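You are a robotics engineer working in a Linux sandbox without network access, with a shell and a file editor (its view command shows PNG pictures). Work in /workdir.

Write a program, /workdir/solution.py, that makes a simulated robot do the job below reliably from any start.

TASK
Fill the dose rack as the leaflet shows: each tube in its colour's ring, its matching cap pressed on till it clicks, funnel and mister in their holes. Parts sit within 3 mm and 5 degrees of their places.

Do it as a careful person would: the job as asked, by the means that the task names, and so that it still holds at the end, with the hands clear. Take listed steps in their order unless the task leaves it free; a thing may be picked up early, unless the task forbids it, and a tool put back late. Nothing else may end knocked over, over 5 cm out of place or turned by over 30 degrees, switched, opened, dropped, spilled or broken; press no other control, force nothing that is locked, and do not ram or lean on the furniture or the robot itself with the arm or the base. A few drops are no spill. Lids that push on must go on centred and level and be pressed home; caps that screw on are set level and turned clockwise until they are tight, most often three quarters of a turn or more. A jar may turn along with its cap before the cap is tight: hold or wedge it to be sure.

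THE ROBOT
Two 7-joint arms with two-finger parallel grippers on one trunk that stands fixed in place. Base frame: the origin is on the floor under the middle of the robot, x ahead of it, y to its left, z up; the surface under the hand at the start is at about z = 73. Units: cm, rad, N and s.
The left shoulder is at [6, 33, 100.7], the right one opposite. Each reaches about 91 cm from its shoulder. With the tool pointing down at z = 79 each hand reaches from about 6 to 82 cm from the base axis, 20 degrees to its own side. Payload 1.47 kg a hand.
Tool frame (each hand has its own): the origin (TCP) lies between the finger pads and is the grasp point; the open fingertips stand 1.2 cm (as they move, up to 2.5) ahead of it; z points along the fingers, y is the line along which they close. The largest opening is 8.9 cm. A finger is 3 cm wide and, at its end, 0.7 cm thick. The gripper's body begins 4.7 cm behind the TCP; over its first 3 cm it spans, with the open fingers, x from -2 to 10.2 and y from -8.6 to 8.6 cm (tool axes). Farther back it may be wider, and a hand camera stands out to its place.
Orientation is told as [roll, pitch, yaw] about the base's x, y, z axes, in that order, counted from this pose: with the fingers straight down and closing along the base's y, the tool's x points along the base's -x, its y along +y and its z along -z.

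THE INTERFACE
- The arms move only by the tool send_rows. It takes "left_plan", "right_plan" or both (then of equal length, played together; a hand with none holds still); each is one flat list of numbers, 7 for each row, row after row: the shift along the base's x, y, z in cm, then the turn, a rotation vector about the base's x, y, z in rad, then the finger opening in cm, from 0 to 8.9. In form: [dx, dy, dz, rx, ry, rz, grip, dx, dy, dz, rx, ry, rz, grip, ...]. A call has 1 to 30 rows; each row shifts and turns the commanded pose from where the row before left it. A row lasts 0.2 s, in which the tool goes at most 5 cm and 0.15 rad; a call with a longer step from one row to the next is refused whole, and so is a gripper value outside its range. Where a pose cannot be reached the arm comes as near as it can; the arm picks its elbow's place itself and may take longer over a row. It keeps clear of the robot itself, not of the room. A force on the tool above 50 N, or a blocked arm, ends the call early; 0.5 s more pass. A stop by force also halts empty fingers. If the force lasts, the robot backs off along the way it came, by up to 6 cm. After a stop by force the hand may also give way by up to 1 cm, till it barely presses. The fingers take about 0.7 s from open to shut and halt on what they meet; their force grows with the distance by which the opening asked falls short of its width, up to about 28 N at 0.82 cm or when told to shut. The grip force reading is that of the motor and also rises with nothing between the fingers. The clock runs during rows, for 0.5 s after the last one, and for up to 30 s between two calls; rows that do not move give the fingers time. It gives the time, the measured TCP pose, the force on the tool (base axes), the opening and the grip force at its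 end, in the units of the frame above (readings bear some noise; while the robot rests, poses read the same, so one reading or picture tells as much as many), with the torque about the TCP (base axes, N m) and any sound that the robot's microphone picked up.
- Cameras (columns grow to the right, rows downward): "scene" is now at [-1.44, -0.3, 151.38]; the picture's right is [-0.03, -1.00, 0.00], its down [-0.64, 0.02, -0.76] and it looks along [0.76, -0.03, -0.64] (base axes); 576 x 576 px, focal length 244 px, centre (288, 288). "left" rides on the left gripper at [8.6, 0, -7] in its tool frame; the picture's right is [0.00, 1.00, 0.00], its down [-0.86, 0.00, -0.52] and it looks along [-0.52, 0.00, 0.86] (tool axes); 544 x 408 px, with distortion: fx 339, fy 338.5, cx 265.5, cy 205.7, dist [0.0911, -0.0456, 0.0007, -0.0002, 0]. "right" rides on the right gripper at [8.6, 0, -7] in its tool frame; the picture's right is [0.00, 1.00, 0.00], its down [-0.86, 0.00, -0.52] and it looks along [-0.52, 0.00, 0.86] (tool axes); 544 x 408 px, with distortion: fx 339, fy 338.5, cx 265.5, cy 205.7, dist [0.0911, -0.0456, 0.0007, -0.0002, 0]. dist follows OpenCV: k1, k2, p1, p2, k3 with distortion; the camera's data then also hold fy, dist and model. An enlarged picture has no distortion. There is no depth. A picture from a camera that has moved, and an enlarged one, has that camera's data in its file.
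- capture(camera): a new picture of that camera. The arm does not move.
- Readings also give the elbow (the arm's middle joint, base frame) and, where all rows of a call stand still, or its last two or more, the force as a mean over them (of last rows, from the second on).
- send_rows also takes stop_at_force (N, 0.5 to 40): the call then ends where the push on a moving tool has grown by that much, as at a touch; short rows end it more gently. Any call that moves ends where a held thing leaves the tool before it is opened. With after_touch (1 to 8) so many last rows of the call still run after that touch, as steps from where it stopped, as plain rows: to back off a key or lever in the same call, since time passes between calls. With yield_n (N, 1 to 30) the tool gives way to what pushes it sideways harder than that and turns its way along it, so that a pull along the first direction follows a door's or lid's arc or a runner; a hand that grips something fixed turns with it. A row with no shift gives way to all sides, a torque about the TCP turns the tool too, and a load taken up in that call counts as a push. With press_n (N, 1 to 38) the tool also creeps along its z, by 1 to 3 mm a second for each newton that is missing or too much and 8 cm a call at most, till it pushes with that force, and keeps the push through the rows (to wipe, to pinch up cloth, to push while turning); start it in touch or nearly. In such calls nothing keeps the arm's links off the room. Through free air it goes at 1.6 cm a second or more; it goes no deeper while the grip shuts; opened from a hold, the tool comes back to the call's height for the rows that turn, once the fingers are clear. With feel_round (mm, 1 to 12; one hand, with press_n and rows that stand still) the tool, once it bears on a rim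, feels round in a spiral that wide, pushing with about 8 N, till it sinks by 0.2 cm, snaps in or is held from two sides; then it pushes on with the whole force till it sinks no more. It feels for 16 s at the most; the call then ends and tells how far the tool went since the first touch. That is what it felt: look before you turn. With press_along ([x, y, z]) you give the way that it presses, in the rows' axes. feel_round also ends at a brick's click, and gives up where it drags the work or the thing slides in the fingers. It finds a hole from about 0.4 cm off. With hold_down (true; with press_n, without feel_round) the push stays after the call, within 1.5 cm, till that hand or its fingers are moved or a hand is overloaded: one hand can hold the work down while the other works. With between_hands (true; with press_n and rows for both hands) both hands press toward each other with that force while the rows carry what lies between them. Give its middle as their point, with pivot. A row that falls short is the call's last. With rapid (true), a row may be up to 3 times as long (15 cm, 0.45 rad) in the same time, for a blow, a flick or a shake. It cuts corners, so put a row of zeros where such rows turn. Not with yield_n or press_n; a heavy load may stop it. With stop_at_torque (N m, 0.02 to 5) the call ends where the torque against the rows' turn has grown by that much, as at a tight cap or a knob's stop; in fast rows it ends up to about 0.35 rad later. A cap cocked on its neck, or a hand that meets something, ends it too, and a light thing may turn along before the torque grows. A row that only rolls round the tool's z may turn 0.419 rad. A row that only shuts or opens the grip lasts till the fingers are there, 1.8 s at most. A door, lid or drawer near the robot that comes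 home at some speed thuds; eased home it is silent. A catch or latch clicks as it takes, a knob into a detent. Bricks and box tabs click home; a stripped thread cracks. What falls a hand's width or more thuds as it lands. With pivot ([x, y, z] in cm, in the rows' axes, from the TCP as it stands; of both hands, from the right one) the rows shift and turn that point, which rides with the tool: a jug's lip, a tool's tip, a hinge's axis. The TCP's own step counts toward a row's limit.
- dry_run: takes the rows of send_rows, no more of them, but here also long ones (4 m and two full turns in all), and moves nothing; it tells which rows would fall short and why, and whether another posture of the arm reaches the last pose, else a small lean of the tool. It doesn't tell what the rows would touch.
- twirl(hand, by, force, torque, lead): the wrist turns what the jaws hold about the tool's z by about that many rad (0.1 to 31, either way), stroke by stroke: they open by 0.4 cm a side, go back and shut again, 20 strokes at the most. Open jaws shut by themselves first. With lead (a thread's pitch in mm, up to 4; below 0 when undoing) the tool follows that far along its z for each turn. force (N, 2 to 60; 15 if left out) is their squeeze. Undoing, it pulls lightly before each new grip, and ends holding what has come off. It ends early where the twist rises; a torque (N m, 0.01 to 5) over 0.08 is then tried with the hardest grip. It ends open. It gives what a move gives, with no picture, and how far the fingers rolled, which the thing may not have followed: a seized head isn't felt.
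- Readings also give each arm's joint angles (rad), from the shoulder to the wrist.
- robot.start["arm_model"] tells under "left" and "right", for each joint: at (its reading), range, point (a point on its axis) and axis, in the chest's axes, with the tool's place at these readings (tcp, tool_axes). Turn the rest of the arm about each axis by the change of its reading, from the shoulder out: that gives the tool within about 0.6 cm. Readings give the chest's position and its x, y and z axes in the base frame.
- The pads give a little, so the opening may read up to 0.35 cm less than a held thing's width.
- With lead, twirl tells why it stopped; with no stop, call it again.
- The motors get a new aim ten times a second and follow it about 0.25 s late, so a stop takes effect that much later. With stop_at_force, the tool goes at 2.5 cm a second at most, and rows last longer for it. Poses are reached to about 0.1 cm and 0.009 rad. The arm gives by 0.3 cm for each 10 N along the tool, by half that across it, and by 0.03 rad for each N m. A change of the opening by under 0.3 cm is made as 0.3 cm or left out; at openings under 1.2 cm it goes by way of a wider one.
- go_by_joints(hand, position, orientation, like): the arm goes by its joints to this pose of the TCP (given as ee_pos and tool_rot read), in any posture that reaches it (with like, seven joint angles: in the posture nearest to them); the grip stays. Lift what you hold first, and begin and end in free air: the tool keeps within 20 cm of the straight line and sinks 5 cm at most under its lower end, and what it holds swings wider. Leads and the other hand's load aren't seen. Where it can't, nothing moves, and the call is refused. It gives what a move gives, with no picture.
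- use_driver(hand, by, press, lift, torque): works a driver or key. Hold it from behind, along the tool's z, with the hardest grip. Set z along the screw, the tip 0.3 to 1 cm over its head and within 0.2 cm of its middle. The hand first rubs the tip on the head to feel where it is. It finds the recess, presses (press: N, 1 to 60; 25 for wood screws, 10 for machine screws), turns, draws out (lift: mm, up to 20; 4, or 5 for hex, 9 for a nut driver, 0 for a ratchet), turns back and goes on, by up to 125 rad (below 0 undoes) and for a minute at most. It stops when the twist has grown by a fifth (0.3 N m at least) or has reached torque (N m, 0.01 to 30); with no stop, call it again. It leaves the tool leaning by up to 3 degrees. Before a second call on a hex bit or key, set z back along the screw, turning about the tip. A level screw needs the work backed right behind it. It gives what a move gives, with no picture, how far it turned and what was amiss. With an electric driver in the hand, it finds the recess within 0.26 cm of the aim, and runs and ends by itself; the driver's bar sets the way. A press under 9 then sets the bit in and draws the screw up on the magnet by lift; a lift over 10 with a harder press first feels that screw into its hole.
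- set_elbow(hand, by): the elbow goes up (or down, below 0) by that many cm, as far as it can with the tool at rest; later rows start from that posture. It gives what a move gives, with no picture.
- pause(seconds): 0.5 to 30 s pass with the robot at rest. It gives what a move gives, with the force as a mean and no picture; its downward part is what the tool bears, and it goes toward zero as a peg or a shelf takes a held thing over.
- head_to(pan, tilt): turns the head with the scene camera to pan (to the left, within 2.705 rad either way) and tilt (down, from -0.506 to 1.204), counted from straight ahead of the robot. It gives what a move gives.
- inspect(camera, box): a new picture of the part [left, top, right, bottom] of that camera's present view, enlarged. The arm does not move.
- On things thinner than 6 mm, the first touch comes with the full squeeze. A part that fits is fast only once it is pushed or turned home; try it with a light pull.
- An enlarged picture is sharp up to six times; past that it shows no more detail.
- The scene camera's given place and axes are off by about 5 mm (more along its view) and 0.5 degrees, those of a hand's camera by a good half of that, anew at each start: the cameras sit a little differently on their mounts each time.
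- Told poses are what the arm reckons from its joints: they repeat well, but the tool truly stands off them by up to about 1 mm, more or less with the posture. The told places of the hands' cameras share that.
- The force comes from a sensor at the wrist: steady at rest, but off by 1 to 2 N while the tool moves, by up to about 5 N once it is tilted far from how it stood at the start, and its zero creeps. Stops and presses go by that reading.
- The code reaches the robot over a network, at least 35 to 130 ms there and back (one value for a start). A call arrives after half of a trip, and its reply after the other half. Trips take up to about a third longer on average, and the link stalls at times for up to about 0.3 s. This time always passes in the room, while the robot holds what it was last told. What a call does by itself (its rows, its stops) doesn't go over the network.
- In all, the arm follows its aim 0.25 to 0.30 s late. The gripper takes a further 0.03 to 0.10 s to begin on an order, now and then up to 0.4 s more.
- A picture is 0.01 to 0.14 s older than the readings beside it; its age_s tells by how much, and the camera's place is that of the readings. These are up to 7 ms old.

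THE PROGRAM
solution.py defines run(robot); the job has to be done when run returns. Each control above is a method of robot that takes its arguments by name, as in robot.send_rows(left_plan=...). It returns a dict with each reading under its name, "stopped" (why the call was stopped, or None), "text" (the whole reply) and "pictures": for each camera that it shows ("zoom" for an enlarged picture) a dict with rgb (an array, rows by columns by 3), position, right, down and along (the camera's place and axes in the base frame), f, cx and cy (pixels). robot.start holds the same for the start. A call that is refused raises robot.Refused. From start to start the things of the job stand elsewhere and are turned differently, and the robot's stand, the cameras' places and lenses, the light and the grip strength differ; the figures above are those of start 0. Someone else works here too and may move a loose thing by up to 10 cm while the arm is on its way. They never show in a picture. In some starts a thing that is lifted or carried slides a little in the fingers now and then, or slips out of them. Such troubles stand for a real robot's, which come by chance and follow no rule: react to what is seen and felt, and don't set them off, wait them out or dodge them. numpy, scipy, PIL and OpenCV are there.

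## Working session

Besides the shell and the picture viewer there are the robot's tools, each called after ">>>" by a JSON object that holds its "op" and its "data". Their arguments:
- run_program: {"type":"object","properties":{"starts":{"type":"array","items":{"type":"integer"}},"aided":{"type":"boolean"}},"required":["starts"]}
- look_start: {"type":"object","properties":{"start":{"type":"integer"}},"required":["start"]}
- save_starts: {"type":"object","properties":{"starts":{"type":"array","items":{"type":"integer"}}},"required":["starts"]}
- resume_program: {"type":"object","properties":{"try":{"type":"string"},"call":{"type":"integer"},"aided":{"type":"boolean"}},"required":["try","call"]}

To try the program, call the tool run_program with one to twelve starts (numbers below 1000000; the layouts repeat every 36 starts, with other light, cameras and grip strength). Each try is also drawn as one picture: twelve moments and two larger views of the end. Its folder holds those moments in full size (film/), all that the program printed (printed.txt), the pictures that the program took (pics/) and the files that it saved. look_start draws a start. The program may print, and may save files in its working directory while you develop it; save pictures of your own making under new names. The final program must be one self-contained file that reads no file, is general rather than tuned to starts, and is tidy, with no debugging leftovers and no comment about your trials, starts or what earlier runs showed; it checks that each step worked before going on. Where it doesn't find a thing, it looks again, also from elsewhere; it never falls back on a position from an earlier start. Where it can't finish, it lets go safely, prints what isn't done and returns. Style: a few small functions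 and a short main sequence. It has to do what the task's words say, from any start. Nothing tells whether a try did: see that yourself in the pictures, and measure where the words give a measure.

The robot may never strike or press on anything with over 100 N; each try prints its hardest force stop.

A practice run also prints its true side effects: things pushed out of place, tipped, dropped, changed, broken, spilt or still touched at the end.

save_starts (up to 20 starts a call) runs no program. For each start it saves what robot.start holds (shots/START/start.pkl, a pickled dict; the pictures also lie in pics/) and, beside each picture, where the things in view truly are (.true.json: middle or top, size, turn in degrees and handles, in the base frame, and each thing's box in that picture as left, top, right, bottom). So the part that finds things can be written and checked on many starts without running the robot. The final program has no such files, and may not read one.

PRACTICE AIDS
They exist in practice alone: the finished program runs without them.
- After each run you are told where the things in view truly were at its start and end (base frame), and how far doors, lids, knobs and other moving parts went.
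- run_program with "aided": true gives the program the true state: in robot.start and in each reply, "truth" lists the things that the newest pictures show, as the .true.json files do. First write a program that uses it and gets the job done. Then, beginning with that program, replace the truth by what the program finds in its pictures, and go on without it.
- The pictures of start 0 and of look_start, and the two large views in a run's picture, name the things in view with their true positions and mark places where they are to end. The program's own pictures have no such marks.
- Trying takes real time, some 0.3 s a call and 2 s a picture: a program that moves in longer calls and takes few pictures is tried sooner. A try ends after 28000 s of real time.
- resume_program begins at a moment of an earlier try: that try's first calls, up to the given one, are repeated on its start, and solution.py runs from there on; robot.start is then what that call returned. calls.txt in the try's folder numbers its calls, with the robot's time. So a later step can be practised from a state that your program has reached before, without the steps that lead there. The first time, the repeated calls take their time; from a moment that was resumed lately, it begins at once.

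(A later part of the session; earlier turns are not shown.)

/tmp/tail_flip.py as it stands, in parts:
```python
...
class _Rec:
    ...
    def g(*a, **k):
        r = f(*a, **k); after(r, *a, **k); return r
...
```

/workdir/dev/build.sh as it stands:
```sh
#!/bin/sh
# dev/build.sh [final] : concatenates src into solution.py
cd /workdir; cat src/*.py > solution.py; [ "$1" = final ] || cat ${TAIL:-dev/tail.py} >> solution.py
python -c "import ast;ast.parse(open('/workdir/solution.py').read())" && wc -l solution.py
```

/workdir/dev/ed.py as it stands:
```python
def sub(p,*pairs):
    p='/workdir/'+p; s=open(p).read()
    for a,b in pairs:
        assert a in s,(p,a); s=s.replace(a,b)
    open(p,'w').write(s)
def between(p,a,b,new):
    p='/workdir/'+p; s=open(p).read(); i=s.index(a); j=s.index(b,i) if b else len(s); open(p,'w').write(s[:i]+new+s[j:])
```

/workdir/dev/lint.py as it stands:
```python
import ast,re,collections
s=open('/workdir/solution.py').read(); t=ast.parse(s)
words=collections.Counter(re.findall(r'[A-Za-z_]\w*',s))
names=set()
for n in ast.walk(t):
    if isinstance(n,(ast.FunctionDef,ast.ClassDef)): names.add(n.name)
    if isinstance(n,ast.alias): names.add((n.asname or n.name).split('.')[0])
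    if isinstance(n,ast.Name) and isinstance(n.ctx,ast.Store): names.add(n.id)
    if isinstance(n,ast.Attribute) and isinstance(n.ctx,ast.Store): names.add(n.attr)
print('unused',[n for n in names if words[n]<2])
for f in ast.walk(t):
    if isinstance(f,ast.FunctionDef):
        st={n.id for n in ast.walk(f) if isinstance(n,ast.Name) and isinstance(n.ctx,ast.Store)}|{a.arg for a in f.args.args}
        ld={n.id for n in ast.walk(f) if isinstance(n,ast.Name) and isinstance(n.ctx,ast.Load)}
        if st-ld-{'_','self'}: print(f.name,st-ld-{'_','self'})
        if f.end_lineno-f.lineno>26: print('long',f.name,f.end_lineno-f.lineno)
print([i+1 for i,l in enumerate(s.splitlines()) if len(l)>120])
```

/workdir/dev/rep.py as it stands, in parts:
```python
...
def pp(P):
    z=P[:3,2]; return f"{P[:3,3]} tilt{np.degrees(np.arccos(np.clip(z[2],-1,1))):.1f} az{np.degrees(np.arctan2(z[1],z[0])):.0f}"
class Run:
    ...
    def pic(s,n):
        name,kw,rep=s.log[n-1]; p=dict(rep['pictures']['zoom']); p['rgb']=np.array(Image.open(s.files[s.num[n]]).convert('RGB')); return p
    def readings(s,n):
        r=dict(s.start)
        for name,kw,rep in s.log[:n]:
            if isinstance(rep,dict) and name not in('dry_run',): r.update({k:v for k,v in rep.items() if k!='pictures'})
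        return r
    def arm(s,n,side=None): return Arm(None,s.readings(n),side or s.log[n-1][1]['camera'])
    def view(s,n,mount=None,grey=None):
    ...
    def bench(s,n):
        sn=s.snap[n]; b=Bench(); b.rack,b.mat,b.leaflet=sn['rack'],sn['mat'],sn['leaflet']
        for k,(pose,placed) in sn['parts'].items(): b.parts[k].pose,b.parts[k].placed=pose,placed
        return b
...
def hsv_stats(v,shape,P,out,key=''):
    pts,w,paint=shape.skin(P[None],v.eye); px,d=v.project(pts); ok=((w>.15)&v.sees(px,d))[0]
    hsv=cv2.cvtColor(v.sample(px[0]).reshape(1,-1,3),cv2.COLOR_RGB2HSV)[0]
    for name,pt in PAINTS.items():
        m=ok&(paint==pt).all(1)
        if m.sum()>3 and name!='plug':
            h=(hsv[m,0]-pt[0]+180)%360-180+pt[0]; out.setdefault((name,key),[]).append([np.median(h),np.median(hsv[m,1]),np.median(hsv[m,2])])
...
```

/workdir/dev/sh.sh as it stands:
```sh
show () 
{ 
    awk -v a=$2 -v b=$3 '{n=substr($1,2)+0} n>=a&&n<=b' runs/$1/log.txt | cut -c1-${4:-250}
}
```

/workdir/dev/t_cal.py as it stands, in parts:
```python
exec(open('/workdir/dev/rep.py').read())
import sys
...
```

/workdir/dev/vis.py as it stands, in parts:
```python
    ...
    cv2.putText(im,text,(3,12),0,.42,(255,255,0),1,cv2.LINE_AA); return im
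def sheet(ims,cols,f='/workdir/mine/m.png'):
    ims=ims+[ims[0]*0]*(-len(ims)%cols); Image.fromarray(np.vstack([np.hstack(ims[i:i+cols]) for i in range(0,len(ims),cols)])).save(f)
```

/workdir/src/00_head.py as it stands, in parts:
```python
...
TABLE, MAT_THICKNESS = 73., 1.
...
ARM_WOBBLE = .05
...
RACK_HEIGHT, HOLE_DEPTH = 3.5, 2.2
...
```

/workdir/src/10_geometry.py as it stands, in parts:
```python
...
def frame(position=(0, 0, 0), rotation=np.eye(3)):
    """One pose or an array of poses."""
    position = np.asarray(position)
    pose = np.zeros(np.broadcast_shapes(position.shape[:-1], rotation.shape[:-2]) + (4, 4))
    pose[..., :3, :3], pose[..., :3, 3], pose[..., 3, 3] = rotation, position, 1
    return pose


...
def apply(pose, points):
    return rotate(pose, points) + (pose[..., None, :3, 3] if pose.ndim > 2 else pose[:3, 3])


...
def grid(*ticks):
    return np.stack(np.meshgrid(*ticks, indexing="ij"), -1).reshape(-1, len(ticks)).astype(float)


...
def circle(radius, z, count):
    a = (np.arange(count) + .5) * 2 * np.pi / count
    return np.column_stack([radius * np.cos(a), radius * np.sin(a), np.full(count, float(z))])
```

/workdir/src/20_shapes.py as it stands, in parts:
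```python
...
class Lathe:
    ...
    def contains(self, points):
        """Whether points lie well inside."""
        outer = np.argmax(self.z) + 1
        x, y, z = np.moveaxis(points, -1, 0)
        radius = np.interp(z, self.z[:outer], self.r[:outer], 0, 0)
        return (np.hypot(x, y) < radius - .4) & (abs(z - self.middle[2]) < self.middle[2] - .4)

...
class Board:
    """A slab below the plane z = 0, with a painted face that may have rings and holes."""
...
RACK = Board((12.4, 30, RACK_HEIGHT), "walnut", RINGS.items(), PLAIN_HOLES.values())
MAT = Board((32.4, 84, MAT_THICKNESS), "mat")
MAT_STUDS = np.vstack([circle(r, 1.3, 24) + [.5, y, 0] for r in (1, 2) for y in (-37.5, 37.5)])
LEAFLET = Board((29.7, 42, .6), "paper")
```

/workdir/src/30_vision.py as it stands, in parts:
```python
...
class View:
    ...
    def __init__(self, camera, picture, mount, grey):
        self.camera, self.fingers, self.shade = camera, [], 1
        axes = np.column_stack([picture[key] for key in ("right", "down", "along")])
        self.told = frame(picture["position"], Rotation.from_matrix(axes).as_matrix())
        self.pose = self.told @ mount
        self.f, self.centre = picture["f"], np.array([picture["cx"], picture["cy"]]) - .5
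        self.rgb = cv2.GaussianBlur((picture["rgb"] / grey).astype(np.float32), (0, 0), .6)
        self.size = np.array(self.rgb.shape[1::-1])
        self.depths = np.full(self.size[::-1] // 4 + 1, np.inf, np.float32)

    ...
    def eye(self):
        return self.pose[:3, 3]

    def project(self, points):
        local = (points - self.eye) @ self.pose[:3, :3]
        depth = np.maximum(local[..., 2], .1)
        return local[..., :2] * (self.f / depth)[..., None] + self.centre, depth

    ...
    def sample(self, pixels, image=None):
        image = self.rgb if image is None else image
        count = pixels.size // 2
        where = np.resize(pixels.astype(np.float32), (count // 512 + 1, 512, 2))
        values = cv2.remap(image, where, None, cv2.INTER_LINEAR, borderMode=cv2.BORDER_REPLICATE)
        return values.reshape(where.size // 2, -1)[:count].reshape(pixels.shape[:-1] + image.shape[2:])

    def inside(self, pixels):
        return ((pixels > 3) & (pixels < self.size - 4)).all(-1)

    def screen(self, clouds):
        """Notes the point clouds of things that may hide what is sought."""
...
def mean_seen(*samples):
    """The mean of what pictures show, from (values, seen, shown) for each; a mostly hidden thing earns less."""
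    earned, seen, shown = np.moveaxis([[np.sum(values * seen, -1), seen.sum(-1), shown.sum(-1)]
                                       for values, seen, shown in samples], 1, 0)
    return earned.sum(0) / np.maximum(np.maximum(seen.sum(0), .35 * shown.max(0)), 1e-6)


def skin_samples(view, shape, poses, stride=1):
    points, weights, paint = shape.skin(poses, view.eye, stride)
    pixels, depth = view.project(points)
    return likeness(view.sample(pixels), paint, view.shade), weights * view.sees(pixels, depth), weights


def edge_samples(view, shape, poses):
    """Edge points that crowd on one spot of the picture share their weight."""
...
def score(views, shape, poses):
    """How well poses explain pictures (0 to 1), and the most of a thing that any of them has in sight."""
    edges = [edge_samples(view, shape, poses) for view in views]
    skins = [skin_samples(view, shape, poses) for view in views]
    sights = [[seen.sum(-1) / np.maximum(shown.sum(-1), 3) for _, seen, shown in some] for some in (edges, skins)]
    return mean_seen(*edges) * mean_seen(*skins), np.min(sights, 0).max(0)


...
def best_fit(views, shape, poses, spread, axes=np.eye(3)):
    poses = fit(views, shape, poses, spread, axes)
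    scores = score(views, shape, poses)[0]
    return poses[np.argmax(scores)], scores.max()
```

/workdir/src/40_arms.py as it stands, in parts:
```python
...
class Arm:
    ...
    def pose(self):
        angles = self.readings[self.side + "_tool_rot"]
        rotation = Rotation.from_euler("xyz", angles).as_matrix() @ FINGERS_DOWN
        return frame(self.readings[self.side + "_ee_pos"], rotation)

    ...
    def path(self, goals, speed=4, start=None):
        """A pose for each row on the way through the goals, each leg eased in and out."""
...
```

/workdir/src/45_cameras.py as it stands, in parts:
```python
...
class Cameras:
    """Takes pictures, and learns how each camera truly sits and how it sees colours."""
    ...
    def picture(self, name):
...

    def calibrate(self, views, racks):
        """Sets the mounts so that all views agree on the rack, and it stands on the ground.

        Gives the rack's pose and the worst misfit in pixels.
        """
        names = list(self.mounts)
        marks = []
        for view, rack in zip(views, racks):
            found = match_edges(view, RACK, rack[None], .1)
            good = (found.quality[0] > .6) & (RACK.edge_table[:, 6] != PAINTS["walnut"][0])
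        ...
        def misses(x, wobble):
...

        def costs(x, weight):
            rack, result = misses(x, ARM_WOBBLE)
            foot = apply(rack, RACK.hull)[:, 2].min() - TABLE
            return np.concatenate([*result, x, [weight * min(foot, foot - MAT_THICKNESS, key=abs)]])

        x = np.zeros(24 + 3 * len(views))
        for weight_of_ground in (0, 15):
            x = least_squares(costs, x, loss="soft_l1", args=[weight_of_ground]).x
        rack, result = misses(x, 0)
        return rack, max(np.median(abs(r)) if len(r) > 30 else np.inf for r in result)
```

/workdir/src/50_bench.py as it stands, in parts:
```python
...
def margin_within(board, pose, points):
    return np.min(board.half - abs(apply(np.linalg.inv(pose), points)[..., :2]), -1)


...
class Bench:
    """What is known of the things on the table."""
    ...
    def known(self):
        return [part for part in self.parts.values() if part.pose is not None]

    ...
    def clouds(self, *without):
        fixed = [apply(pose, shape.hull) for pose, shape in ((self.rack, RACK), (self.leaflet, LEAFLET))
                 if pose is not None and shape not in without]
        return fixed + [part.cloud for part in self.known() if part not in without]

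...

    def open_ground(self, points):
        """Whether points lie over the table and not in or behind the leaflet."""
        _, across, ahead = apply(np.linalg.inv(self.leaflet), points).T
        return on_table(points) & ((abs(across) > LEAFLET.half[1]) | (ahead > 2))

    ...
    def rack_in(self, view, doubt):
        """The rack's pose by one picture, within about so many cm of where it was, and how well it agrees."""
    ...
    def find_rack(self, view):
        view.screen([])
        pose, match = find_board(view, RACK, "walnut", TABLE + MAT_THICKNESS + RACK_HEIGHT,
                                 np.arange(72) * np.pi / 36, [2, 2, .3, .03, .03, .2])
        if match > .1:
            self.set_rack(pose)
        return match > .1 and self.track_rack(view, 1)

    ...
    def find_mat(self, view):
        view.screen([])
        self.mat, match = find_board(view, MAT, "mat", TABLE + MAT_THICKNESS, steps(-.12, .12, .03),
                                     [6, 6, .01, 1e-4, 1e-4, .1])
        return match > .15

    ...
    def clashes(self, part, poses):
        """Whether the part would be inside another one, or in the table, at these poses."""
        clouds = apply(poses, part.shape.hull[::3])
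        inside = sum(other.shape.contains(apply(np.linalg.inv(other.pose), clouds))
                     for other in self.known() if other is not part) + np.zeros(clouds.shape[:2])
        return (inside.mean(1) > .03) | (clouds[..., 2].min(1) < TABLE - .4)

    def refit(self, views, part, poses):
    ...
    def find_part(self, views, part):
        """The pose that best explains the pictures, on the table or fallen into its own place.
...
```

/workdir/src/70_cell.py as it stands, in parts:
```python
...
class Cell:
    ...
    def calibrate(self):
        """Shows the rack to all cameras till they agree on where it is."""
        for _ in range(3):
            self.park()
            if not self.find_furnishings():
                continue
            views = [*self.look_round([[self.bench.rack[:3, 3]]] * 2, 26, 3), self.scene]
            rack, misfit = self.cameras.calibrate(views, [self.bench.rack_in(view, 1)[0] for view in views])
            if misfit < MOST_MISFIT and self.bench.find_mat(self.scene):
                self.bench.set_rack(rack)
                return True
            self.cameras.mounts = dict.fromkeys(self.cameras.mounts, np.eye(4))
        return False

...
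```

```bash
cd /workdir; grep -h " find " runs/02[2-6]*/log.txt | awk '{m=$NF; k=$5" "$6; if ($5=="mister"||$5=="funnel") k=$5; if (m<0.58) print k, m}' | sort | uniq -c | awk '{print $2,$3,$4,"x"$1}' | tr '\n' ';'; echo; grep -H " find " runs/02[2-6]*/log.txt | awk '$NF<0.5 && $NF>0.3' | cut -c6-150 | awk '!s[$1 $5 $6]++' | awk -F: '{k=$1; if (c[k]++<3) print}'
```

```text
blue tube 0.34 x1;blue tube 0.37 x1;blue tube 0.44 x1;blue tube 0.51 x2;blue tube 0.55 x2;funnel 0.41  x2;funnel 0.42  x2;funnel 0.44  x2;funnel 0.45  x2;funnel 0.49  x2;funnel 0.51  x2;funnel 0.52  x2;mister 0.55  x2;orange cap 0.41 x2;orange cap 0.42 x2;orange cap 0.44 x2;orange cap 0.55 x2;orange cap 0.56 x2;pink tube 0.57 x3;yellow cap 0.54 x2;yellow cap 0.55 x1;
023_start240/log.txt:[39 t69 r127]   find blue tube 3 [ 72.38 -41.59  73.98] tilt0.1 az-118 0.44
023_start247/log.txt:[39 t72 r183]   find funnel 3 [ 69.24 -51.48  74.31] tilt72.5 az-108 0.45
025_start1003/log.txt:[40 t73 r192]   find funnel 3 [ 69.36 -51.53  74.3 ] tilt72.5 az-109 0.42
025_start1003/log.txt:[66 t140 r300]   find funnel 9 [ 69.35 -51.51  74.22] tilt72.6 az-104 0.41
026_start1010/log.txt:[39 t72 r210]   find funnel 3 [ 54.13 -55.02  74.27] tilt72.2 az-143 0.49
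026_start1014/log.txt:[40 t74 r102]   find orange cap 3 [ 66.36 -34.62  76.24] tilt175.9 az-159 0.44
026_start1014/log.txt:[40 t74 r211]   find funnel 3 [ 73.83 -41.19  74.3 ] tilt72.5 az-93 0.44
026_start1014/log.txt:[67 t143 r313]   find orange cap 9 [ 66.41 -34.58  76.07] tilt180.0 az63 0.42
026_start1017/log.txt:[40 t71 r130]   find blue tube 3 [42.92 16.41 73.08] tilt5.0 az32 0.37
```

```bash
cd /workdir; grep -n "def contains" -A8 src/20_shapes.py; cat > /tmp/t.py <<'E'
exec(open('/workdir/dev/rep.py').read())
R=Run('026_start1014')
ns=[n for n in sorted(R.snap) if 226<=n<=262]; print([(n,R.snap[n]['camera']) for n in ns])
b=R.bench(262); part=b.parts['orange cap']; part.pose=None
T=frame([61.42,39.69,73.98]); ims=[]
for n in ns:
    v=R.view(n); v.screen(b.clouds(part)+v.fingers)
    px=v.project(apply(T,part.shape.middle))[0]
    if not v.inside(px): print(n,'out'); continue
    P,m=best_fit([v],part.shape,T[None],[.2,.2,.1,.01,.01,.01])
    e=edge_samples(v,part.shape,P[None]); s=skin_samples(v,part.shape,P[None])
    out={}; hsv_stats(v,part.shape,P,out)
    print(n,v.camera,pp(P),'%.2f'%m,mean_seen(e),mean_seen(s),np.array(out.get(('orange',''),[0])))
    x,y=px.astype(int); c=np.pad(v.rgb,((60,60),(60,60),(0,0)))[y:y+120,x:x+120]
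    ims.append(cv2.resize((np.clip(c/1.8,0,1)*255).astype(np.uint8),(300,300)))
Image.fromarray(np.hstack(ims)).save('mine/m.png')
E
python /tmp/t.py
```

```text
34:    def contains(self, points):
35-        """Whether points lie well inside."""
36-        outer = np.argmax(self.z) + 1
37-        x, y, z = np.moveaxis(points, -1, 0)
38-        radius = np.interp(z, self.z[:outer], self.r[:outer], 0, 0)
39-        return (np.hypot(x, y) < radius - .4) & (abs(z - self.middle[2]) < self.middle[2] - .4)
40-
41-    def skin_rows(self, band, paint):
42-        """Rows of band, radius, height, azimuth, how squarely it has to be seen, and paint."""
[(227, 'scene'), (230, 'left'), (234, 'right'), (238, 'left'), (241, 'left'), (244, 'left'), (247, 'left'), (252, 'right'), (255, 'right'), (258, 'right'), (261, 'right')]Traceback (most recent call last):
  File "/tmp/t.py", line 4, in <module>
    b=R.bench(262); part=b.parts['orange cap']; part.pose=None
  File "<string>", line 33, in bench
KeyError: 262
```

View /workdir/mine/m.png

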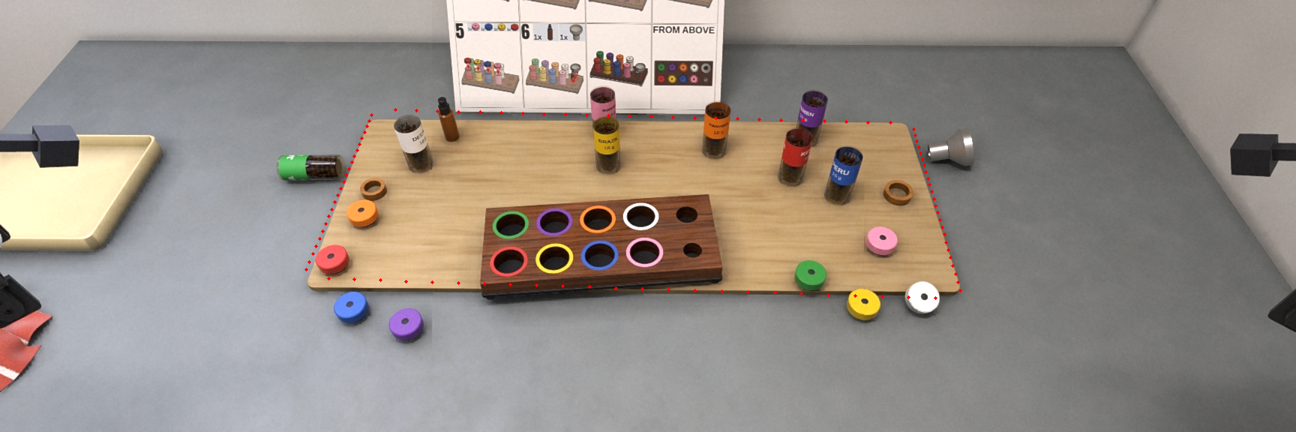

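```bash
cd /workdir; sed -i 's/R.bench(262)/R.bench(261)/' /tmp/t.py; python /tmp/t.py
```

```text
[(227, 'scene'), (230, 'left'), (234, 'right'), (238, 'left'), (241, 'left'), (244, 'left'), (247, 'left'), (252, 'right'), (255, 'right'), (258, 'right'), (261, 'right')]
227 scene [61.45 39.7  73.93] tilt0.4 az43 0.85 [0.89] [0.96] [[25.54  0.76  1.79]]
230 left [61.43 39.73 73.97] tilt0.2 az123 0.35 [0.53] [0.66] [[29.43  0.66  1.67]]
234 out
238 out
241 left [61.43 39.71 73.93] tilt0.0 az-168 0.14 [0.31] [0.47] [[30.94  0.53  1.69]]
244 left [61.43 39.71 73.92] tilt0.2 az144 0.34 [0.54] [0.64] [[29.81  0.52  1.68]]
247 out
252 out
255 out
258 out
261 out
```

View /workdir/mine/m.png

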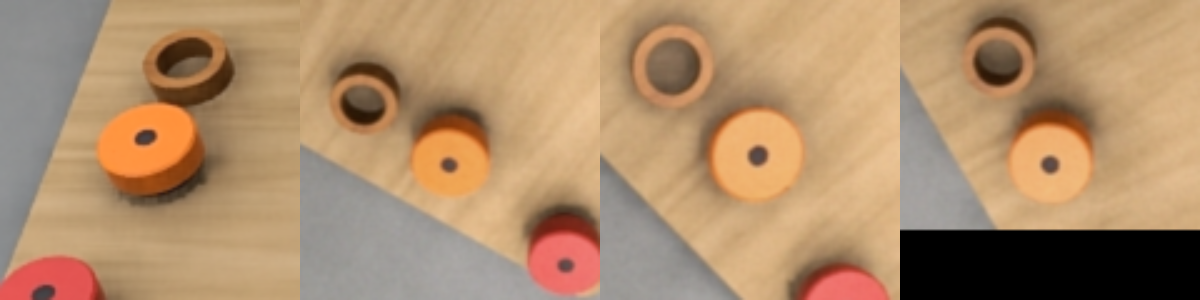

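```bash
cd /workdir; . dev/sh.sh; show 026_start1014 284 300 200; cat > dev/t_clip.py <<'E'
exec(open('/workdir/dev/rep.py').read())
import sys
# loose caps in the first survey's hand views: raw colour of the top, score
rows={}
for d in sorted(sum((glob.glob('runs/'+p+'*') for p in sys.argv[1:]),[])):
    R=Run(os.path.basename(d)); ns=sorted(R.snap)
    first=[n for n in ns if R.snap[n]['trip']]
    if not first: continue
    b=R.bench(first[0]); hs=[n for n in ns if n<first[0] and R.snap[n]['camera']!='scene' and n>30][:2]
    for n in hs:
        v=R.view(n); raw=R.pic(n)['rgb'].astype(np.float32)
        for part in b.known():
            if not part.is_cap or part.is_upturned: continue
            px=v.project(apply(part.pose,circle(1.1,2.03,12)))[0]
            if not v.inside(px).all(): continue
            v.screen(b.clouds(part)+v.fingers)
            P,m=best_fit([v],part.shape,part.pose[None],[.2,.2,.1,.01,.01,.01])
            c=np.median(v.sample(px,raw),0); g=np.median(v.sample(px),0)
            hsv=cv2.cvtColor(g[None,None],cv2.COLOR_RGB2HSV)[0,0]
            rows.setdefault(part.paint,[]).append((round(m,2),d[9:],c.astype(int),hsv))
for k,r in rows.items():
    r.sort(key=lambda t:t[0]); print(k,len(r),'median',r[len(r)//2][0])
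    for x in r[:4]+[r[len(r)//2]]: print('   ',*x)
E
python dev/t_clip.py 022 023 024 025 026
```

```text
[284 t600 r874] TRIP orange cap left c2.5 beta-0 grip[0.   0.   2.91] from [61.41 39.67 73.99] tilt0.0 az47 stop None
[286 t609 r877]   confirm True [61.38 39.67 73.97] tilt0.0 az-83 0.76
[288 t615 r880]    send l {'stop_at_force': 5}  [61.31, 39.75, 76.85] F [0.3, 0.1, -0.3] o 5.16 []
[289 t616 r881]   fetch True 3.84 [0.03 0.01 2.91] tilt179.7 az-67
[291 t621 r887]   grip True [-0.06  0.03  2.93] tilt179.6 az-35 0.64 | [-0.25  0.03  3.06] tilt177.8 az-6 0.65 |
[291 t621 r887]   rack l [55.7   6.79 77.55] tilt0.0 az126 0.81
[291 t621 r887]   seat [58.67  7.29 83.05] tilt0.2 az101 held [58.65  7.36 86.93] tilt0.7 az-70
[293 t625 r891]    send l {'stop_at_force': 4}  [58.68, 7.23, 87.29] F [0.3, 0.2, -1.0] o 3.84 []
[294 t625 r891]   grip True [0.01 0.03 2.9 ] tilt179.4 az-24 0.69 | [-0.16  0.05  3.02] tilt177.7 az-7 0.71 |
[294 t625 r892]   rack l [55.69  6.76 77.56] tilt0.0 az-122 0.89
[294 t625 r892]   seat [58.67  7.25 83.06] tilt0.1 az98 held [58.67  7.19 84.39] tilt0.4 az133
[295 t628 r895]    send l {'stop_at_force': 4} STOP [58.79, 7.27, 86.02] F [0.1, 0.2, -0.3] o 3.84 []
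[296 t630 r899]    send l {'press_n': 16}  [58.96, 7.13, 85.97] F [-3.0, 2.1, 15.8] o 3.84 []
[297 t632 r902]    send l {'press_n': 27}  [58.98, 7.08, 85.82] F [-8.5, 5.4, 26.9] o 3.88 ['heard: snap']
[297 t632 r902]   INSERT True gap -0.15 [58.96  7.05 82.92] tilt0.1 az-145
orange 41 median 0.63
    0.0 start231 [34 29 25] [23.48  0.26  0.29]
    0.0 start248 [21 18 14] [26.26  0.32  0.21]
    0.0 start257 [18 15  8] [39.49  0.51  0.21]
    0.0 start280 [38 29 22] [18.31  0.54  0.35]
    0.63 start258 [239 140  65] [24.46  0.72  1.99]
purple 41 median 0.71
    0.0 start225 [29 28 24] [27.02  0.2   0.27]
    0.0 start246 [114  70 147] [278.03   0.52   1.19]
    0.0 start258 [37 33 28] [25.5   0.24  0.31]
    0.0 start1002 [29 22 16] [29.06  0.37  0.23]
    0.71 start285 [128  96 147] [277.59   0.37   1.55]
blue 43 median 0.65
    0.0 start216 [24 21 18] [22.64  0.27  0.19]
    0.0 start225 [36 34 31] [27.05  0.17  0.31]
    0.0 start251 [25 24 23] [33.81  0.17  0.23]
    0.0 start272 [29 24 18] [30.42  0.35  0.26]
    0.65 start1010 [ 55  85 158] [222.7    0.62   1.5 ]
red 44 median 0.77
    0.0 start233 [35 31 28] [23.37  0.16  0.3 ]
    0.0 start239 [34 29 23] [25.84  0.36  0.3 ]
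    0.0 start248 [186 100  90] [4.22 0.52 1.86]
    0.52 start1004 [234 137 121] [4.15 0.46 1.82]
    0.77 start240 [193 100  97] [2.89 0.52 1.94]
white 44 median 0.89
    0.0 start250 [126 122 106] [31.16  0.1   0.99]
    0.2 start1006 [175 166 146] [24.16  0.1   1.7 ]
    0.24 start227 [206 203 191] [28.96  0.11  1.78]
    0.32 start231 [166 155 143] [26.73  0.1   2.07]
    0.89 start240 [179 173 161] [27.49  0.15  1.85]
green 42 median 0.71
    0.0 start233 [26 24 18] [37.8   0.29  0.25]
    0.0 start235 [18 17 14] [36.97  0.22  0.17]
    0.0 start280 [28 25 22] [29.55  0.31  0.26]
    0.0 start1000 [ 87 137  79] [111.57   0.39   1.11]
    0.71 start1011 [ 46 100  47] [118.41   0.53   0.86]
pink 43 median 0.75
    0.0 start246 [20 18 15] [29.7   0.26  0.16]
    0.0 start285 [21 19 15] [42.34  0.22  0.2 ]
    0.0 start1005 [29 26 22] [40.44  0.14  0.23]
    0.0 start1002 [17 15 12] [29.91  0.3   0.15]
    0.75 start230 [202 131 145] [347.9    0.36   1.65]
yellow 43 median 0.71
    0.0 start225 [30 28 23] [29.61  0.33  0.27]
    0.0 start251 [186 149  37] [45.18  0.78  1.55]
    0.0 start272 [27 23 18] [26.59  0.37  0.24]
    0.0 start280 [86 76 34] [39.71  0.65  0.81]
    0.71 start1002 [205 167  66] [42.28  0.68  1.74]
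```

```bash
cd /workdir; python - <<'E'
import re
s=open('dev/t_clip.py').read()
s=s.replace("            c=np.median","            if score([v],part.shape,P[None])[1][0]<.85: continue\n            c=np.median")
s=s.replace("r[:4]+[r[len(r)//2]]","r[:(12 if k=='orange' else 2)]+[r[len(r)//2]]")
s=s.replace("        for part in b.known():\n","        if 'start1014' in d: b.parts['orange cap'].pose=frame([61.42,39.69,73.98])\n        for part in b.known():\n")
open('dev/t_clip.py','w').write(s)
E
python dev/t_clip.py 018 022 023 024 025 026; python - <<'E'
exec(open('/workdir/dev/rep.py').read())
R=Run('026_start1014'); T=frame([61.42,39.69,73.98])
for n in (227,230,241,244):
    v=R.view(n); raw=R.pic(n)['rgb'].astype(np.float32) if n!=227 else v.rgb*R.snap[n]['grey']
    print(n,R.snap[n]['grey'],np.median(v.sample(v.project(apply(T,circle(1.1,2.03,12)))[0],raw),0),'mat',np.median(v.sample(v.project(apply(T,circle(1.1,0,12)+[0,-6,0]))[0],raw),0),raw.reshape(-1,3).max(0))
E
```

```text
orange 32 median 0.65
    0.14 start1014 [254 180  86] [33.37  0.64  1.7 ]
    0.44 start226 [254 172  74] [30.03  0.75  1.53]
    0.47 start277 [220 138  85] [20.13  0.64  2.19]
    0.49 start157 [200 119  68] [21.42  0.68  1.85]
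    0.5 start265 [254 159  96] [23.37  0.62  1.77]
    0.54 start1015 [238 139  74] [21.79  0.69  2.12]
    0.55 start1001 [193 116  67] [22.48  0.69  1.92]
    0.58 start1007 [238 142  71] [23.7   0.72  2.36]
    0.58 start1009 [254 158  92] [23.1   0.65  2.01]
    0.6 start216 [204 128  76] [21.55  0.63  1.59]
    0.62 start166 [241 156  98] [22.33  0.62  2.33]
    0.62 start170 [204 116  63] [22.62  0.68  2.38]
    0.65 start1016 [214 124  63] [23.22  0.68  1.87]
purple 28 median 0.75
    0.54 start255 [161 110 159] [276.6    0.37   1.47]
    0.55 start1011 [150 109 180] [280.09   0.38   1.45]
    0.75 start1006 [114  71 130] [276.45   0.49   1.2 ]
red 46 median 0.77
    0.64 start255 [243 120 105] [2.14 0.48 1.89]
    0.65 start174 [210 115 101] [4.6  0.48 2.01]
    0.77 start285 [187  98  92] [1.45 0.5  1.94]
white 39 median 0.9
    0.65 start163 [218 206 194] [30.07  0.14  1.89]
    0.76 start233 [175 173 159] [30.19  0.1   1.69]
    0.9 start246 [194 184 167] [26.78  0.15  1.51]
green 36 median 0.73
    0.6 start277 [ 71 119  68] [113.9    0.41   1.14]
    0.65 start258 [ 85 136  75] [116.36   0.4    1.05]
    0.73 start1016 [ 71 124  60] [116.23   0.47   0.99]
pink 38 median 0.75
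    0.63 start1007 [204 141 158] [350.71   0.36   1.69]
    0.64 start163 [218 143 159] [350.01   0.35   1.89]
    0.75 start1004 [202 127 135] [348.49   0.38   1.44]
blue 36 median 0.7
    0.41 start258 [101 131 197] [224.59   0.49   1.66]
    0.48 start1014 [160 184 254] [226.09   0.41   1.82]
    0.7 start1013 [109 131 188] [227.04   0.38   1.68]
yellow 32 median 0.73
    0.57 start1006 [171 139  49] [43.17  0.69  1.66]
    0.61 start250 [245 205  80] [43.39  0.65  1.84]
    0.73 start285 [178 145  38] [45.2   0.78  1.68]
227 [133.75 131.   121.83] [245.17 137.02  54.97] mat [181.63 148.39 100.18] [255.   255.   253.48]
230 [149.98 148.29 140.  ] [254.85 170.72  80.68] mat [221.2  180.2  123.88] [255. 255. 255.]
241 [149.98 148.29 140.  ] [254.49 189.51 114.41] mat [232.92 188.88 129.84] [255. 255. 227.]
244 [149.98 148.29 140.  ] [254.45 188.11 117.75] mat [224.09 181.98 125.87] [255. 255. 255.]
```

```bash
cd /workdir; cat > /tmp/t.py <<'E'
exec(open('/workdir/dev/rep.py').read())
g={}
for d in sorted(glob.glob('runs/0[12]*')):
    try:
        R=Run(os.path.basename(d)); sn=R.snap.values()
    except Exception: continue
    for s in sn: g[(d.split('start')[1],s['camera'])]=(s['grey'][0],d[5:])
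for cams in (('scene',),('left','right')):
    r=sorted((v[0],v[1],k[1]) for k,v in g.items() if k[1] in cams)
    print(cams,len(r),np.percentile([x[0] for x in r],[0,10,50,90,100])); print([(int(a),b,c) for a,b,c in r[-7:]])
E
python /tmp/t.py
```

```text
('scene',) 75 [ 90.27 100.18 116.36 128.91 146.38]
[(131, '024_start255', 'scene'), (133, '026_start1014', 'scene'), (134, '010_start9', 'scene'), (135, '018_start172', 'scene'), (138, '015_start126', 'scene'), (138, '022_start233', 'scene'), (146, '011_start6', 'scene')]
('left', 'right') 150 [ 80.35  99.7  115.98 133.74 166.45]
[(144, '024_start265', 'left'), (145, '018_start172', 'right'), (148, '024_start255', 'right'), (149, '015_start124', 'right'), (149, '026_start1014', 'left'), (151, '011_start6', 'right'), (166, '022_start226', 'left')]
```

```bash
cd /workdir; cat > /tmp/t.py <<'E'
exec(open('/workdir/dev/rep.py').read())
def boosted(R,n,k):
    v=R.view(n); raw=R.pic(n)['rgb'].astype(np.float32)
    raw=raw*(1+k*np.clip((raw-243)/12,0,1))
    v.rgb=cv2.GaussianBlur((raw/R.snap[n]['grey']).astype(np.float32),(0,0),.6); return v
for name,cam in (('022_start226','left'),('026_start1014','left'),('015_start124','right'),('024_start255','right'),('018_start172','right'),('024_start265','left'),('011_start6','right')):
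    R=Run(name); ns=sorted(R.snap); first=[n for n in ns if R.snap[n]['trip']][0]
    res={}; ims=[]
    for n in [n for n in ns if n>30 and R.snap[n]['camera']==cam and R.arm(n).grip is not None]:
        if R.arm(n).opening<4.2 and R.arm(n).opening>0 and n>first and R.readings(n)[cam+'_grasp_force']>10: continue
        b=R.bench(max(n,first))
        if '1014' in name and n<286: b.parts['orange cap'].pose=frame([61.42,39.69,73.98])
        vs=[boosted(R,n,k) for k in (0,.08,.14)]
        for part in b.known():
            if part.placed or not vs[0].inside(vs[0].project(part.centre)[0]): continue
            o=[]
            for v in vs:
                v.screen(b.clouds(part)+v.fingers)
                P,m=best_fit([v],part.shape,part.pose[None],[.2,.2,.1,.01,.01,.01]); o.append(m)
                if score([v],part.shape,P[None])[1][0]<.85: o=None; break
            if o: res.setdefault(part.name,[]).append(o)
    print(name,'; '.join(f"{k} {np.array(r)[np.argmin(np.array(r)[:,0])]} d{np.min(np.array(r)[:,2]-np.array(r)[:,0]):.2f}" for k,r in res.items() if np.abs(np.diff(r,axis=1)).max()>.02),flush=True)
R=Run('022_start226'); n=[n for n in sorted(R.snap) if n>30 and R.snap[n]['camera']=='left'][0]
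Image.fromarray(np.hstack([(np.clip(boosted(R,n,k).rgb/1.8,0,1)*255).astype(np.uint8) for k in (0,.14)])).save('mine/m.png')
E
python /tmp/t.py
```

```text
022_start226 orange cap [0.44 0.7  0.71] d0.26; red cap [0.87 0.85 0.82] d-0.06
026_start1014 orange cap [0.13 0.47 0.53] d-0.02; red cap [0.74 0.73 0.73] d-0.02
015_start124 
024_start255 
018_start172 
024_start265 orange cap [0.5  0.48 0.45] d-0.05; red cap [0.75 0.76 0.71] d-0.05
011_start6 orange tube [0.74 0.72 0.73] d-0.01
```

View /workdir/mine/m.png

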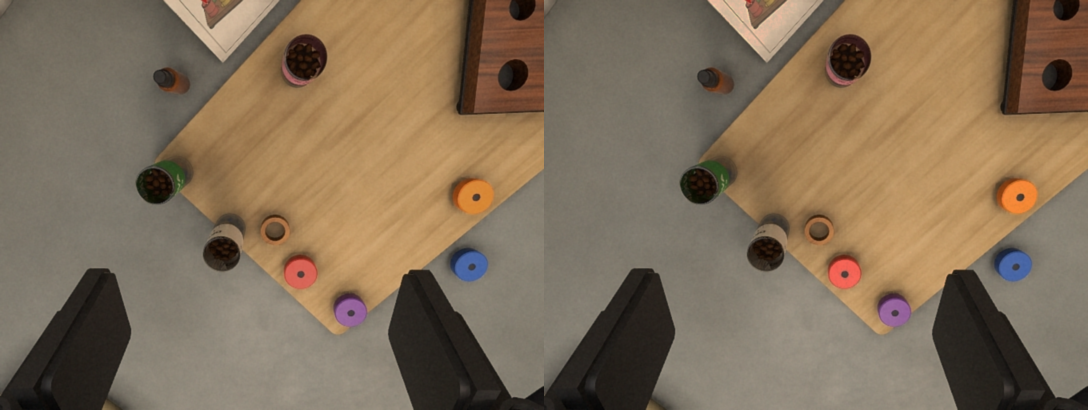

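```bash
cd /workdir; cat > /tmp/e.py <<'E'
exec(open('/workdir/dev/ed.py').read())
sub('src/30_vision.py',
("""        self.rgb = cv2.GaussianBlur((picture["rgb"] / grey).astype(np.float32), (0, 0), .6)
""","""        rgb = picture["rgb"] * np.interp(picture["rgb"], [243, 255], [1, 1.1])    # clipped channels are brighter
        self.rgb = cv2.GaussianBlur((rgb / grey).astype(np.float32), (0, 0), .6)
"""))
sub('src/20_shapes.py',
("""MAT = Board(""","""RACK_FEET = grid([-5.4, 5.4], [-14.2, 14.2], [-RACK_HEIGHT])
MAT = Board("""))
sub('src/50_bench.py',
('''        """Whether the part would be inside another one, or in the table, at these poses."""
''','''        """Whether the part would be inside another one, round a stud of the mat or in the table at these poses."""
'''),
("""        return (inside.mean(1) > .03) | (clouds[..., 2].min(1) < TABLE - .4)
""","""        studs = part.shape.contains(apply(np.linalg.inv(poses) @ self.mat, MAT_STUDS))
        return (inside.mean(1) > .03) | (studs.mean(1) > .12) | (clouds[..., 2].min(1) < TABLE - .4)
"""),
('''    def open_ground(self, points):
''','''    def footing(self):
        """The level of the rack's upper two feet; the others may stand beside the mat."""
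        return TABLE + MAT_THICKNESS * (margin_within(MAT, self.mat, apply(self.rack, RACK_FEET)) > 0).any()

    def open_ground(self, points):
'''))
sub('src/45_cameras.py',
("def calibrate(self, views, racks):","def calibrate(self, views, racks, footing):"),
("and it stands on the ground.","and it stands on its footing."),
("""        def costs(x, weight):
            rack, result = misses(x, ARM_WOBBLE)
            foot = apply(rack, RACK.hull)[:, 2].min() - TABLE
            return np.concatenate([*result, x, [weight * min(foot, foot - MAT_THICKNESS, key=abs)]])

        x = np.zeros(24 + 3 * len(views))
        for weight_of_ground in (0, 15):
            x = least_squares(costs, x, loss="soft_l1", args=[weight_of_ground]).x
        rack, result = misses(x, 0)
""","""        def costs(x):
            rack, result = misses(x, ARM_WOBBLE)
            return np.concatenate([*result, x, [15 * (np.sort(apply(rack, RACK_FEET)[:, 2])[2] - footing)]])

        rack, result = misses(least_squares(costs, np.zeros(24 + 3 * len(views)), loss="soft_l1").x, 0)
"""))
sub('src/70_cell.py',
("""            rack, misfit = self.cameras.calibrate(views, [self.bench.rack_in(view, 1)[0] for view in views])
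""","""            racks = [self.bench.rack_in(view, 1)[0] for view in views]
            rack, misfit = self.cameras.calibrate(views, racks, self.bench.footing())
"""))
E
python /tmp/e.py; cat > dev/t_cal.py <<'E'
exec(open('/workdir/dev/rep.py').read())
import sys
for d in sorted(sum((glob.glob('runs/'+p+'*') for p in sys.argv[1:]),[])):
    R=Run(os.path.basename(d))
    ns=sorted(R.snap)
    sc=[n for n in ns if R.snap[n]['camera']=='scene']
    hs=[n for n in ns if R.snap[n]['camera']!='scene'][:6]
    s=max(n for n in sc if n<hs[0])
    views=[R.view(n,np.eye(4)) for n in hs+[s]]
    b=Bench(); b.find_rack(views[-1]); b.find_mat(views[-1])
    C=Cameras(None); rack,mis=C.calibrate(views,[b.rack_in(v,1)[0] for v in views],b.footing())
    old=re.search(r'calibrated (\[.*?\]) (tilt\S+)',open(d+'/log.txt').read())
    if not old[2].startswith('tilt0.') or abs(rack[2,3]-77.5)>.03 or b.footing()!=74:
        print(d[5:],pp(rack),'mis %.2f'%mis,'feet',apply(rack,RACK_FEET)[:,2],'old',old[1],old[2],flush=True)
E
python dev/t_cal.py 018 022 023 024 025 026; cat > /tmp/t.py <<'E'
exec(open('/workdir/dev/rep.py').read())
R=Run('026_start1014'); b=R.bench(261); part=b.parts['orange cap']; part.pose=None
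for ns in ((227,230,234),(227,238,241,244,247,252,255,258,261)):
    P,m=b.find_part([R.view(n) for n in ns],part); print(pp(P),m)
P,m=b.find_part([R.view(n) for n in (234,252,255,258,261)],part); print('right only',pp(P),m)
E
python /tmp/t.py
```

```text
018_start163 [52.63  1.14 77.12] tilt2.2 az-179 mis 0.43 feet [74.2  73.22 74.02 73.04] old [52.63  1.14 77.14] tilt2.2
018_start166 [53.13 13.9  77.06] tilt1.8 az179 mis 0.63 feet [74.01 73.14 73.99 73.12] old [53.13 13.9  76.98] tilt1.8
018_start175 [60.94 -3.62 77.01] tilt2.0 az-179 mis 1.33 feet [74.02 73.01 74.01 73.01] old [60.94 -3.62 77.04] tilt2.0
022_start231 [49.66 -4.8  76.98] tilt2.0 az179 mis 0.63 feet [74.   72.98 73.98 72.97] old [49.66 -4.8  77.01] tilt2.0
023_start235 [52.65  1.1  77.13] tilt2.2 az180 mis 0.56 feet [74.21 73.26 74.02 73.06] old [52.65  1.1  77.13] tilt2.2
023_start240 [ 46.8  -23.45  77.05] tilt1.9 az174 mis 0.32 feet [74.03 73.09 74.02 73.07] old [ 46.8  -23.45  77.03] tilt1.9
023_start247 [60.85 -3.72 77.03] tilt1.9 az178 mis 0.36 feet [74.02 73.06 73.99 73.04] old [60.85 -3.72 77.01] tilt1.9
023_start251 [ 53.93 -11.64  77.09] tilt1.7 az-180 mis 0.73 feet [73.99 73.15 74.04 73.2 ] old [ 53.94 -11.64  76.98] tilt1.7
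024_start253 [54.85 -6.72 77.02] tilt2.0 az173 mis 2.10 feet [73.03 74.01 73.04 74.02] old [54.85 -6.72 77.03] tilt2.0
024_start265 [61.47 -7.52 77.47] tilt0.2 az51 mis 0.83 feet [74.02 73.94 73.99 73.91] old [61.47 -7.52 77.54] tilt0.2
024_start273 [ 50.01 -14.11  77.02] tilt2.0 az-178 mis 0.68 feet [74.03 73.02 74.02 73.01] old [ 50.01 -14.11  77.06] tilt2.1
024_start285 [ 45.74 -10.47  77.01] tilt5.3 az177 mis 0.48 feet [73.   73.04 74.   74.04] old [ 45.74 -10.47  77.07] tilt5.3
025_start1002 [56.46  2.49 77.54] tilt0.2 az49 mis 2.41 feet [74.09 74.02 74.06 74.  ] old [56.46  2.49 77.6 ] tilt0.2
025_start1003 [60.88 -3.73 77.05] tilt2.0 az179 mis 0.60 feet [74.05 73.06 74.04 73.04] old [60.88 -3.73 77.07] tilt2.0
025_start1005 [ 45.74 -10.49  76.97] tilt5.3 az177 mis 1.11 feet [72.99 73.   73.98 73.99] old [ 45.74 -10.49  77.03] tilt5.2
026_start1002 [56.46  2.48 77.53] tilt0.2 az53 mis 2.19 feet [74.08 74.01 74.06 73.99] old [56.45  2.48 77.6 ] tilt0.2
026_start1007 [ 53.98 -11.72  77.07] tilt1.8 az179 mis 0.41 feet [74.   73.11 74.04 73.15] old [ 53.99 -11.72  77.  ] tilt1.8
026_start1008 [61.51 -7.45 77.54] tilt0.1 az169 mis 0.49 feet [74.04 74.03 74.05 74.04] old [61.51 -7.45 77.55] tilt0.1
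026_start1009 [54.73 -6.8  77.01] tilt2.0 az172 mis 0.73 feet [73.01 74.   73.02 74.01] old [54.73 -6.8  77.03] tilt2.0
026_start1010 [ 51.45 -22.49  76.94] tilt2.1 az-180 mis 0.71 feet [73.96 72.94 73.96 72.94] old [ 51.45 -22.49  76.98] tilt2.0
026_start1012 [ 59.67 -14.73  77.11] tilt2.0 az179 mis 0.86 feet [73.08 74.02 73.19 74.14] old [ 59.67 -14.73  77.09] tilt2.0
026_start1014 [55.78  6.81 77.53] tilt0.0 az77 mis 0.32 feet [74.05 74.02 74.04 74.02] old [55.78  6.81 77.56] tilt0.1
026_start1015 [56.34  6.68 77.21] tilt1.5 az-180 mis 1.32 feet [73.32 74.07 73.36 74.11] old [56.3   6.68 77.88] tilt1.5
[61.42 39.69 73.98] tilt0.1 az61 0.7458386070889483
[61.45 39.7  73.95] tilt0.1 az85 0.6833350011462971
right only [ 66.86 -34.65  73.73] tilt27.0 az177 0.3960478993314372
```

```bash
cd /workdir; cat > /tmp/e.py <<'E'
exec(open('/workdir/dev/ed.py').read())
sub('src/20_shapes.py',
("""MAT_STUDS = np.vstack([circle(r, 1.3, 24) + [.5, y, 0] for r in (1, 2) for y in (-37.5, 37.5)])
""","""STUD_CENTRES = grid([.5], [-37.5, 37.5], [.65])
MAT_STUDS = np.vstack([circle(r, .65, 24) + centre for r in (1, 2) for centre in STUD_CENTRES])
"""))
sub('src/50_bench.py',
("inside another one, round a stud of the mat or in the table at these poses","inside another one, a stud of the mat or the table, at these poses"),
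("""        studs = part.shape.contains(apply(np.linalg.inv(poses) @ self.mat, MAT_STUDS))
        return (inside.mean(1) > .03) | (studs.mean(1) > .12) | (clouds""","""        to_studs = np.linalg.norm(apply(poses, [part.shape.middle]) - apply(self.mat, STUD_CENTRES), axis=-1)
        return (inside.mean(1) > .03) | (to_studs.min(1) < 1.4) | (clouds"""))
E
python /tmp/e.py; python /tmp/t.py; cat > dev/t_false.py <<'E'
# best false match of each part when the true one is masked out (first survey's views)
exec(open('/workdir/dev/rep.py').read())
import sys
for name in sys.argv[1:]:
    R=Run(name); ns=sorted(R.snap); first=[n for n in ns if R.snap[n]['trip']][0]
    b=R.bench(first); sc=max(n for n in ns if n<first and R.snap[n]['camera']=='scene')
    use=[sc]+[n for n in ns if sc<n<first][:2]
    if len(use)<3:
        sc=[n for n in ns if n>30 and R.snap[n]['camera']=='scene'][0]; use=[sc]+[n for n in ns if n>sc][:2]
    views=[R.view(n) for n in use]; out=[]
    for k in ('orange cap','orange tube','red cap','yellow cap','white cap','pink cap','mister'):
        p=b.parts[k]
        if p.pose is None: continue
        ghost=copy(p); ghost.pose=None
        P,m=b.find_part(views,ghost)
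        if m>.25: out.append(f"{k} {m:.2f} {pp(P)}")
    print(name,'; '.join(out),flush=True)
E
(python dev/t_false.py 026_start1014 026_start1015 026_start1017 022_start226 & python dev/t_false.py 026_start1007 026_start1009 026_start1011 024_start255; wait)
```

```text
[61.42 39.69 73.98] tilt0.1 az61 0.7458386070889483
[61.45 39.7  73.95] tilt0.1 az85 0.6833350011462971
right only [ 66.88 -35.07  75.91] tilt90.0 az103 0.20137995389816807
026_start1007 orange cap 0.77 [50.09  9.28 73.9 ] tilt0.0 az-8; red cap 0.86 [44.22  6.14 73.44] tilt26.1 az180; yellow cap 0.95 [ 45.72 -33.05  73.99] tilt0.0 az-39; white cap 0.95 [ 42.11 -45.48  72.9 ] tilt0.0 az-111; pink cap 0.90 [ 56.9  -33.87  73.9 ] tilt0.0 az-56; mister 0.86 [61.9  32.2  72.98] tilt0.1 az-150
026_start1014 orange cap 0.61 [61.43 39.7  73.98] tilt0.0 az53; red cap 0.85 [53.54 41.5  73.97] tilt0.1 az53; yellow cap 0.93 [ 47.78 -26.43  73.  ] tilt0.0 az-11; white cap 0.96 [ 49.03 -33.73  73.69] tilt25.3 az-178; pink cap 0.91 [ 57.14 -30.29  74.06] tilt0.0 az-9; mister 0.84 [77.94 30.68 73.98] tilt0.1 az-168
026_start1009 orange cap 0.75 [57.32 36.32 73.97] tilt0.1 az66; red cap 0.79 [56.85 43.83 73.96] tilt0.1 az47; yellow cap 0.88 [ 58.7  -35.26  74.01] tilt0.0 az-12; white cap 0.96 [ 51.49 -22.27  74.01] tilt0.0 az-20; pink cap 0.87 [ 50.6  -32.65  73.99] tilt0.0 az-75; mister 0.65 [82.08 36.65 74.05] tilt90.0 az-1
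026_start1015 orange cap 0.26 [53.39  2.92 79.79] tilt90.0 az-54; white cap 0.54 [81.05 28.89 74.92] tilt90.0 az104; pink cap 0.95 [ 42.62 -28.57  73.  ] tilt0.0 az14
026_start1011 orange cap 0.92 [40.76 14.47 72.96] tilt0.0 az-31; red cap 0.77 [47.15 36.28 73.99] tilt0.0 az2; yellow cap 0.86 [ 50.52 -39.29  73.95] tilt0.0 az-34; white cap 0.95 [ 50.31 -23.79  73.95] tilt0.0 az-17; pink cap 0.92 [ 48.78 -30.36  73.98] tilt0.0 az-37; mister 0.87 [61.61 44.   73.02] tilt0.2 az-160
026_start1017 orange cap 0.86 [43.97 10.93 73.36] tilt17.3 az174; red cap 0.91 [54.63 27.37 74.  ] tilt0.0 az35; yellow cap 0.94 [ 42.58 -29.12  73.  ] tilt0.0 az-23; white cap 0.94 [ 40.3  -35.23  72.98] tilt0.0 az-107; pink cap 0.92 [ 54.51 -44.22  73.96] tilt0.1 az-58; mister 0.77 [65.39 24.18 74.01] tilt0.1 az-174
024_start255 orange cap 0.93 [40.68 14.45 72.99] tilt0.0 az7; red cap 0.81 [47.07 36.3  73.94] tilt0.0 az70; yellow cap 0.77 [ 50.57 -39.25  73.97] tilt0.0 az-15; white cap 0.88 [ 50.32 -23.76  73.97] tilt0.0 az-19; pink cap 0.87 [ 48.83 -30.31  73.99] tilt0.0 az-40; mister 0.83 [61.5 44.1 73. ] tilt0.1 az-148
022_start226 orange cap 0.84 [48.94  6.03 73.99] tilt0.0 az-95; red cap 0.89 [55.81 26.11 74.  ] tilt0.0 az32; yellow cap 0.87 [ 42.1  -35.27  72.98] tilt0.0 az-148; white cap 0.95 [ 50.19 -49.67  73.99] tilt0.0 az-82; pink cap 0.90 [ 51.29 -42.05  73.99] tilt0.0 az-90; mister 0.80 [80.57 20.66 73.02] tilt0.1 az-165
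```

```bash
cd /workdir; dev/build.sh final; python dev/lint.py; dev/build.sh
```

```text
1658 solution.py
unused []
edges {'eye'}
skin {'eye'}
long calibrate 30
[]
1737 solution.py
```

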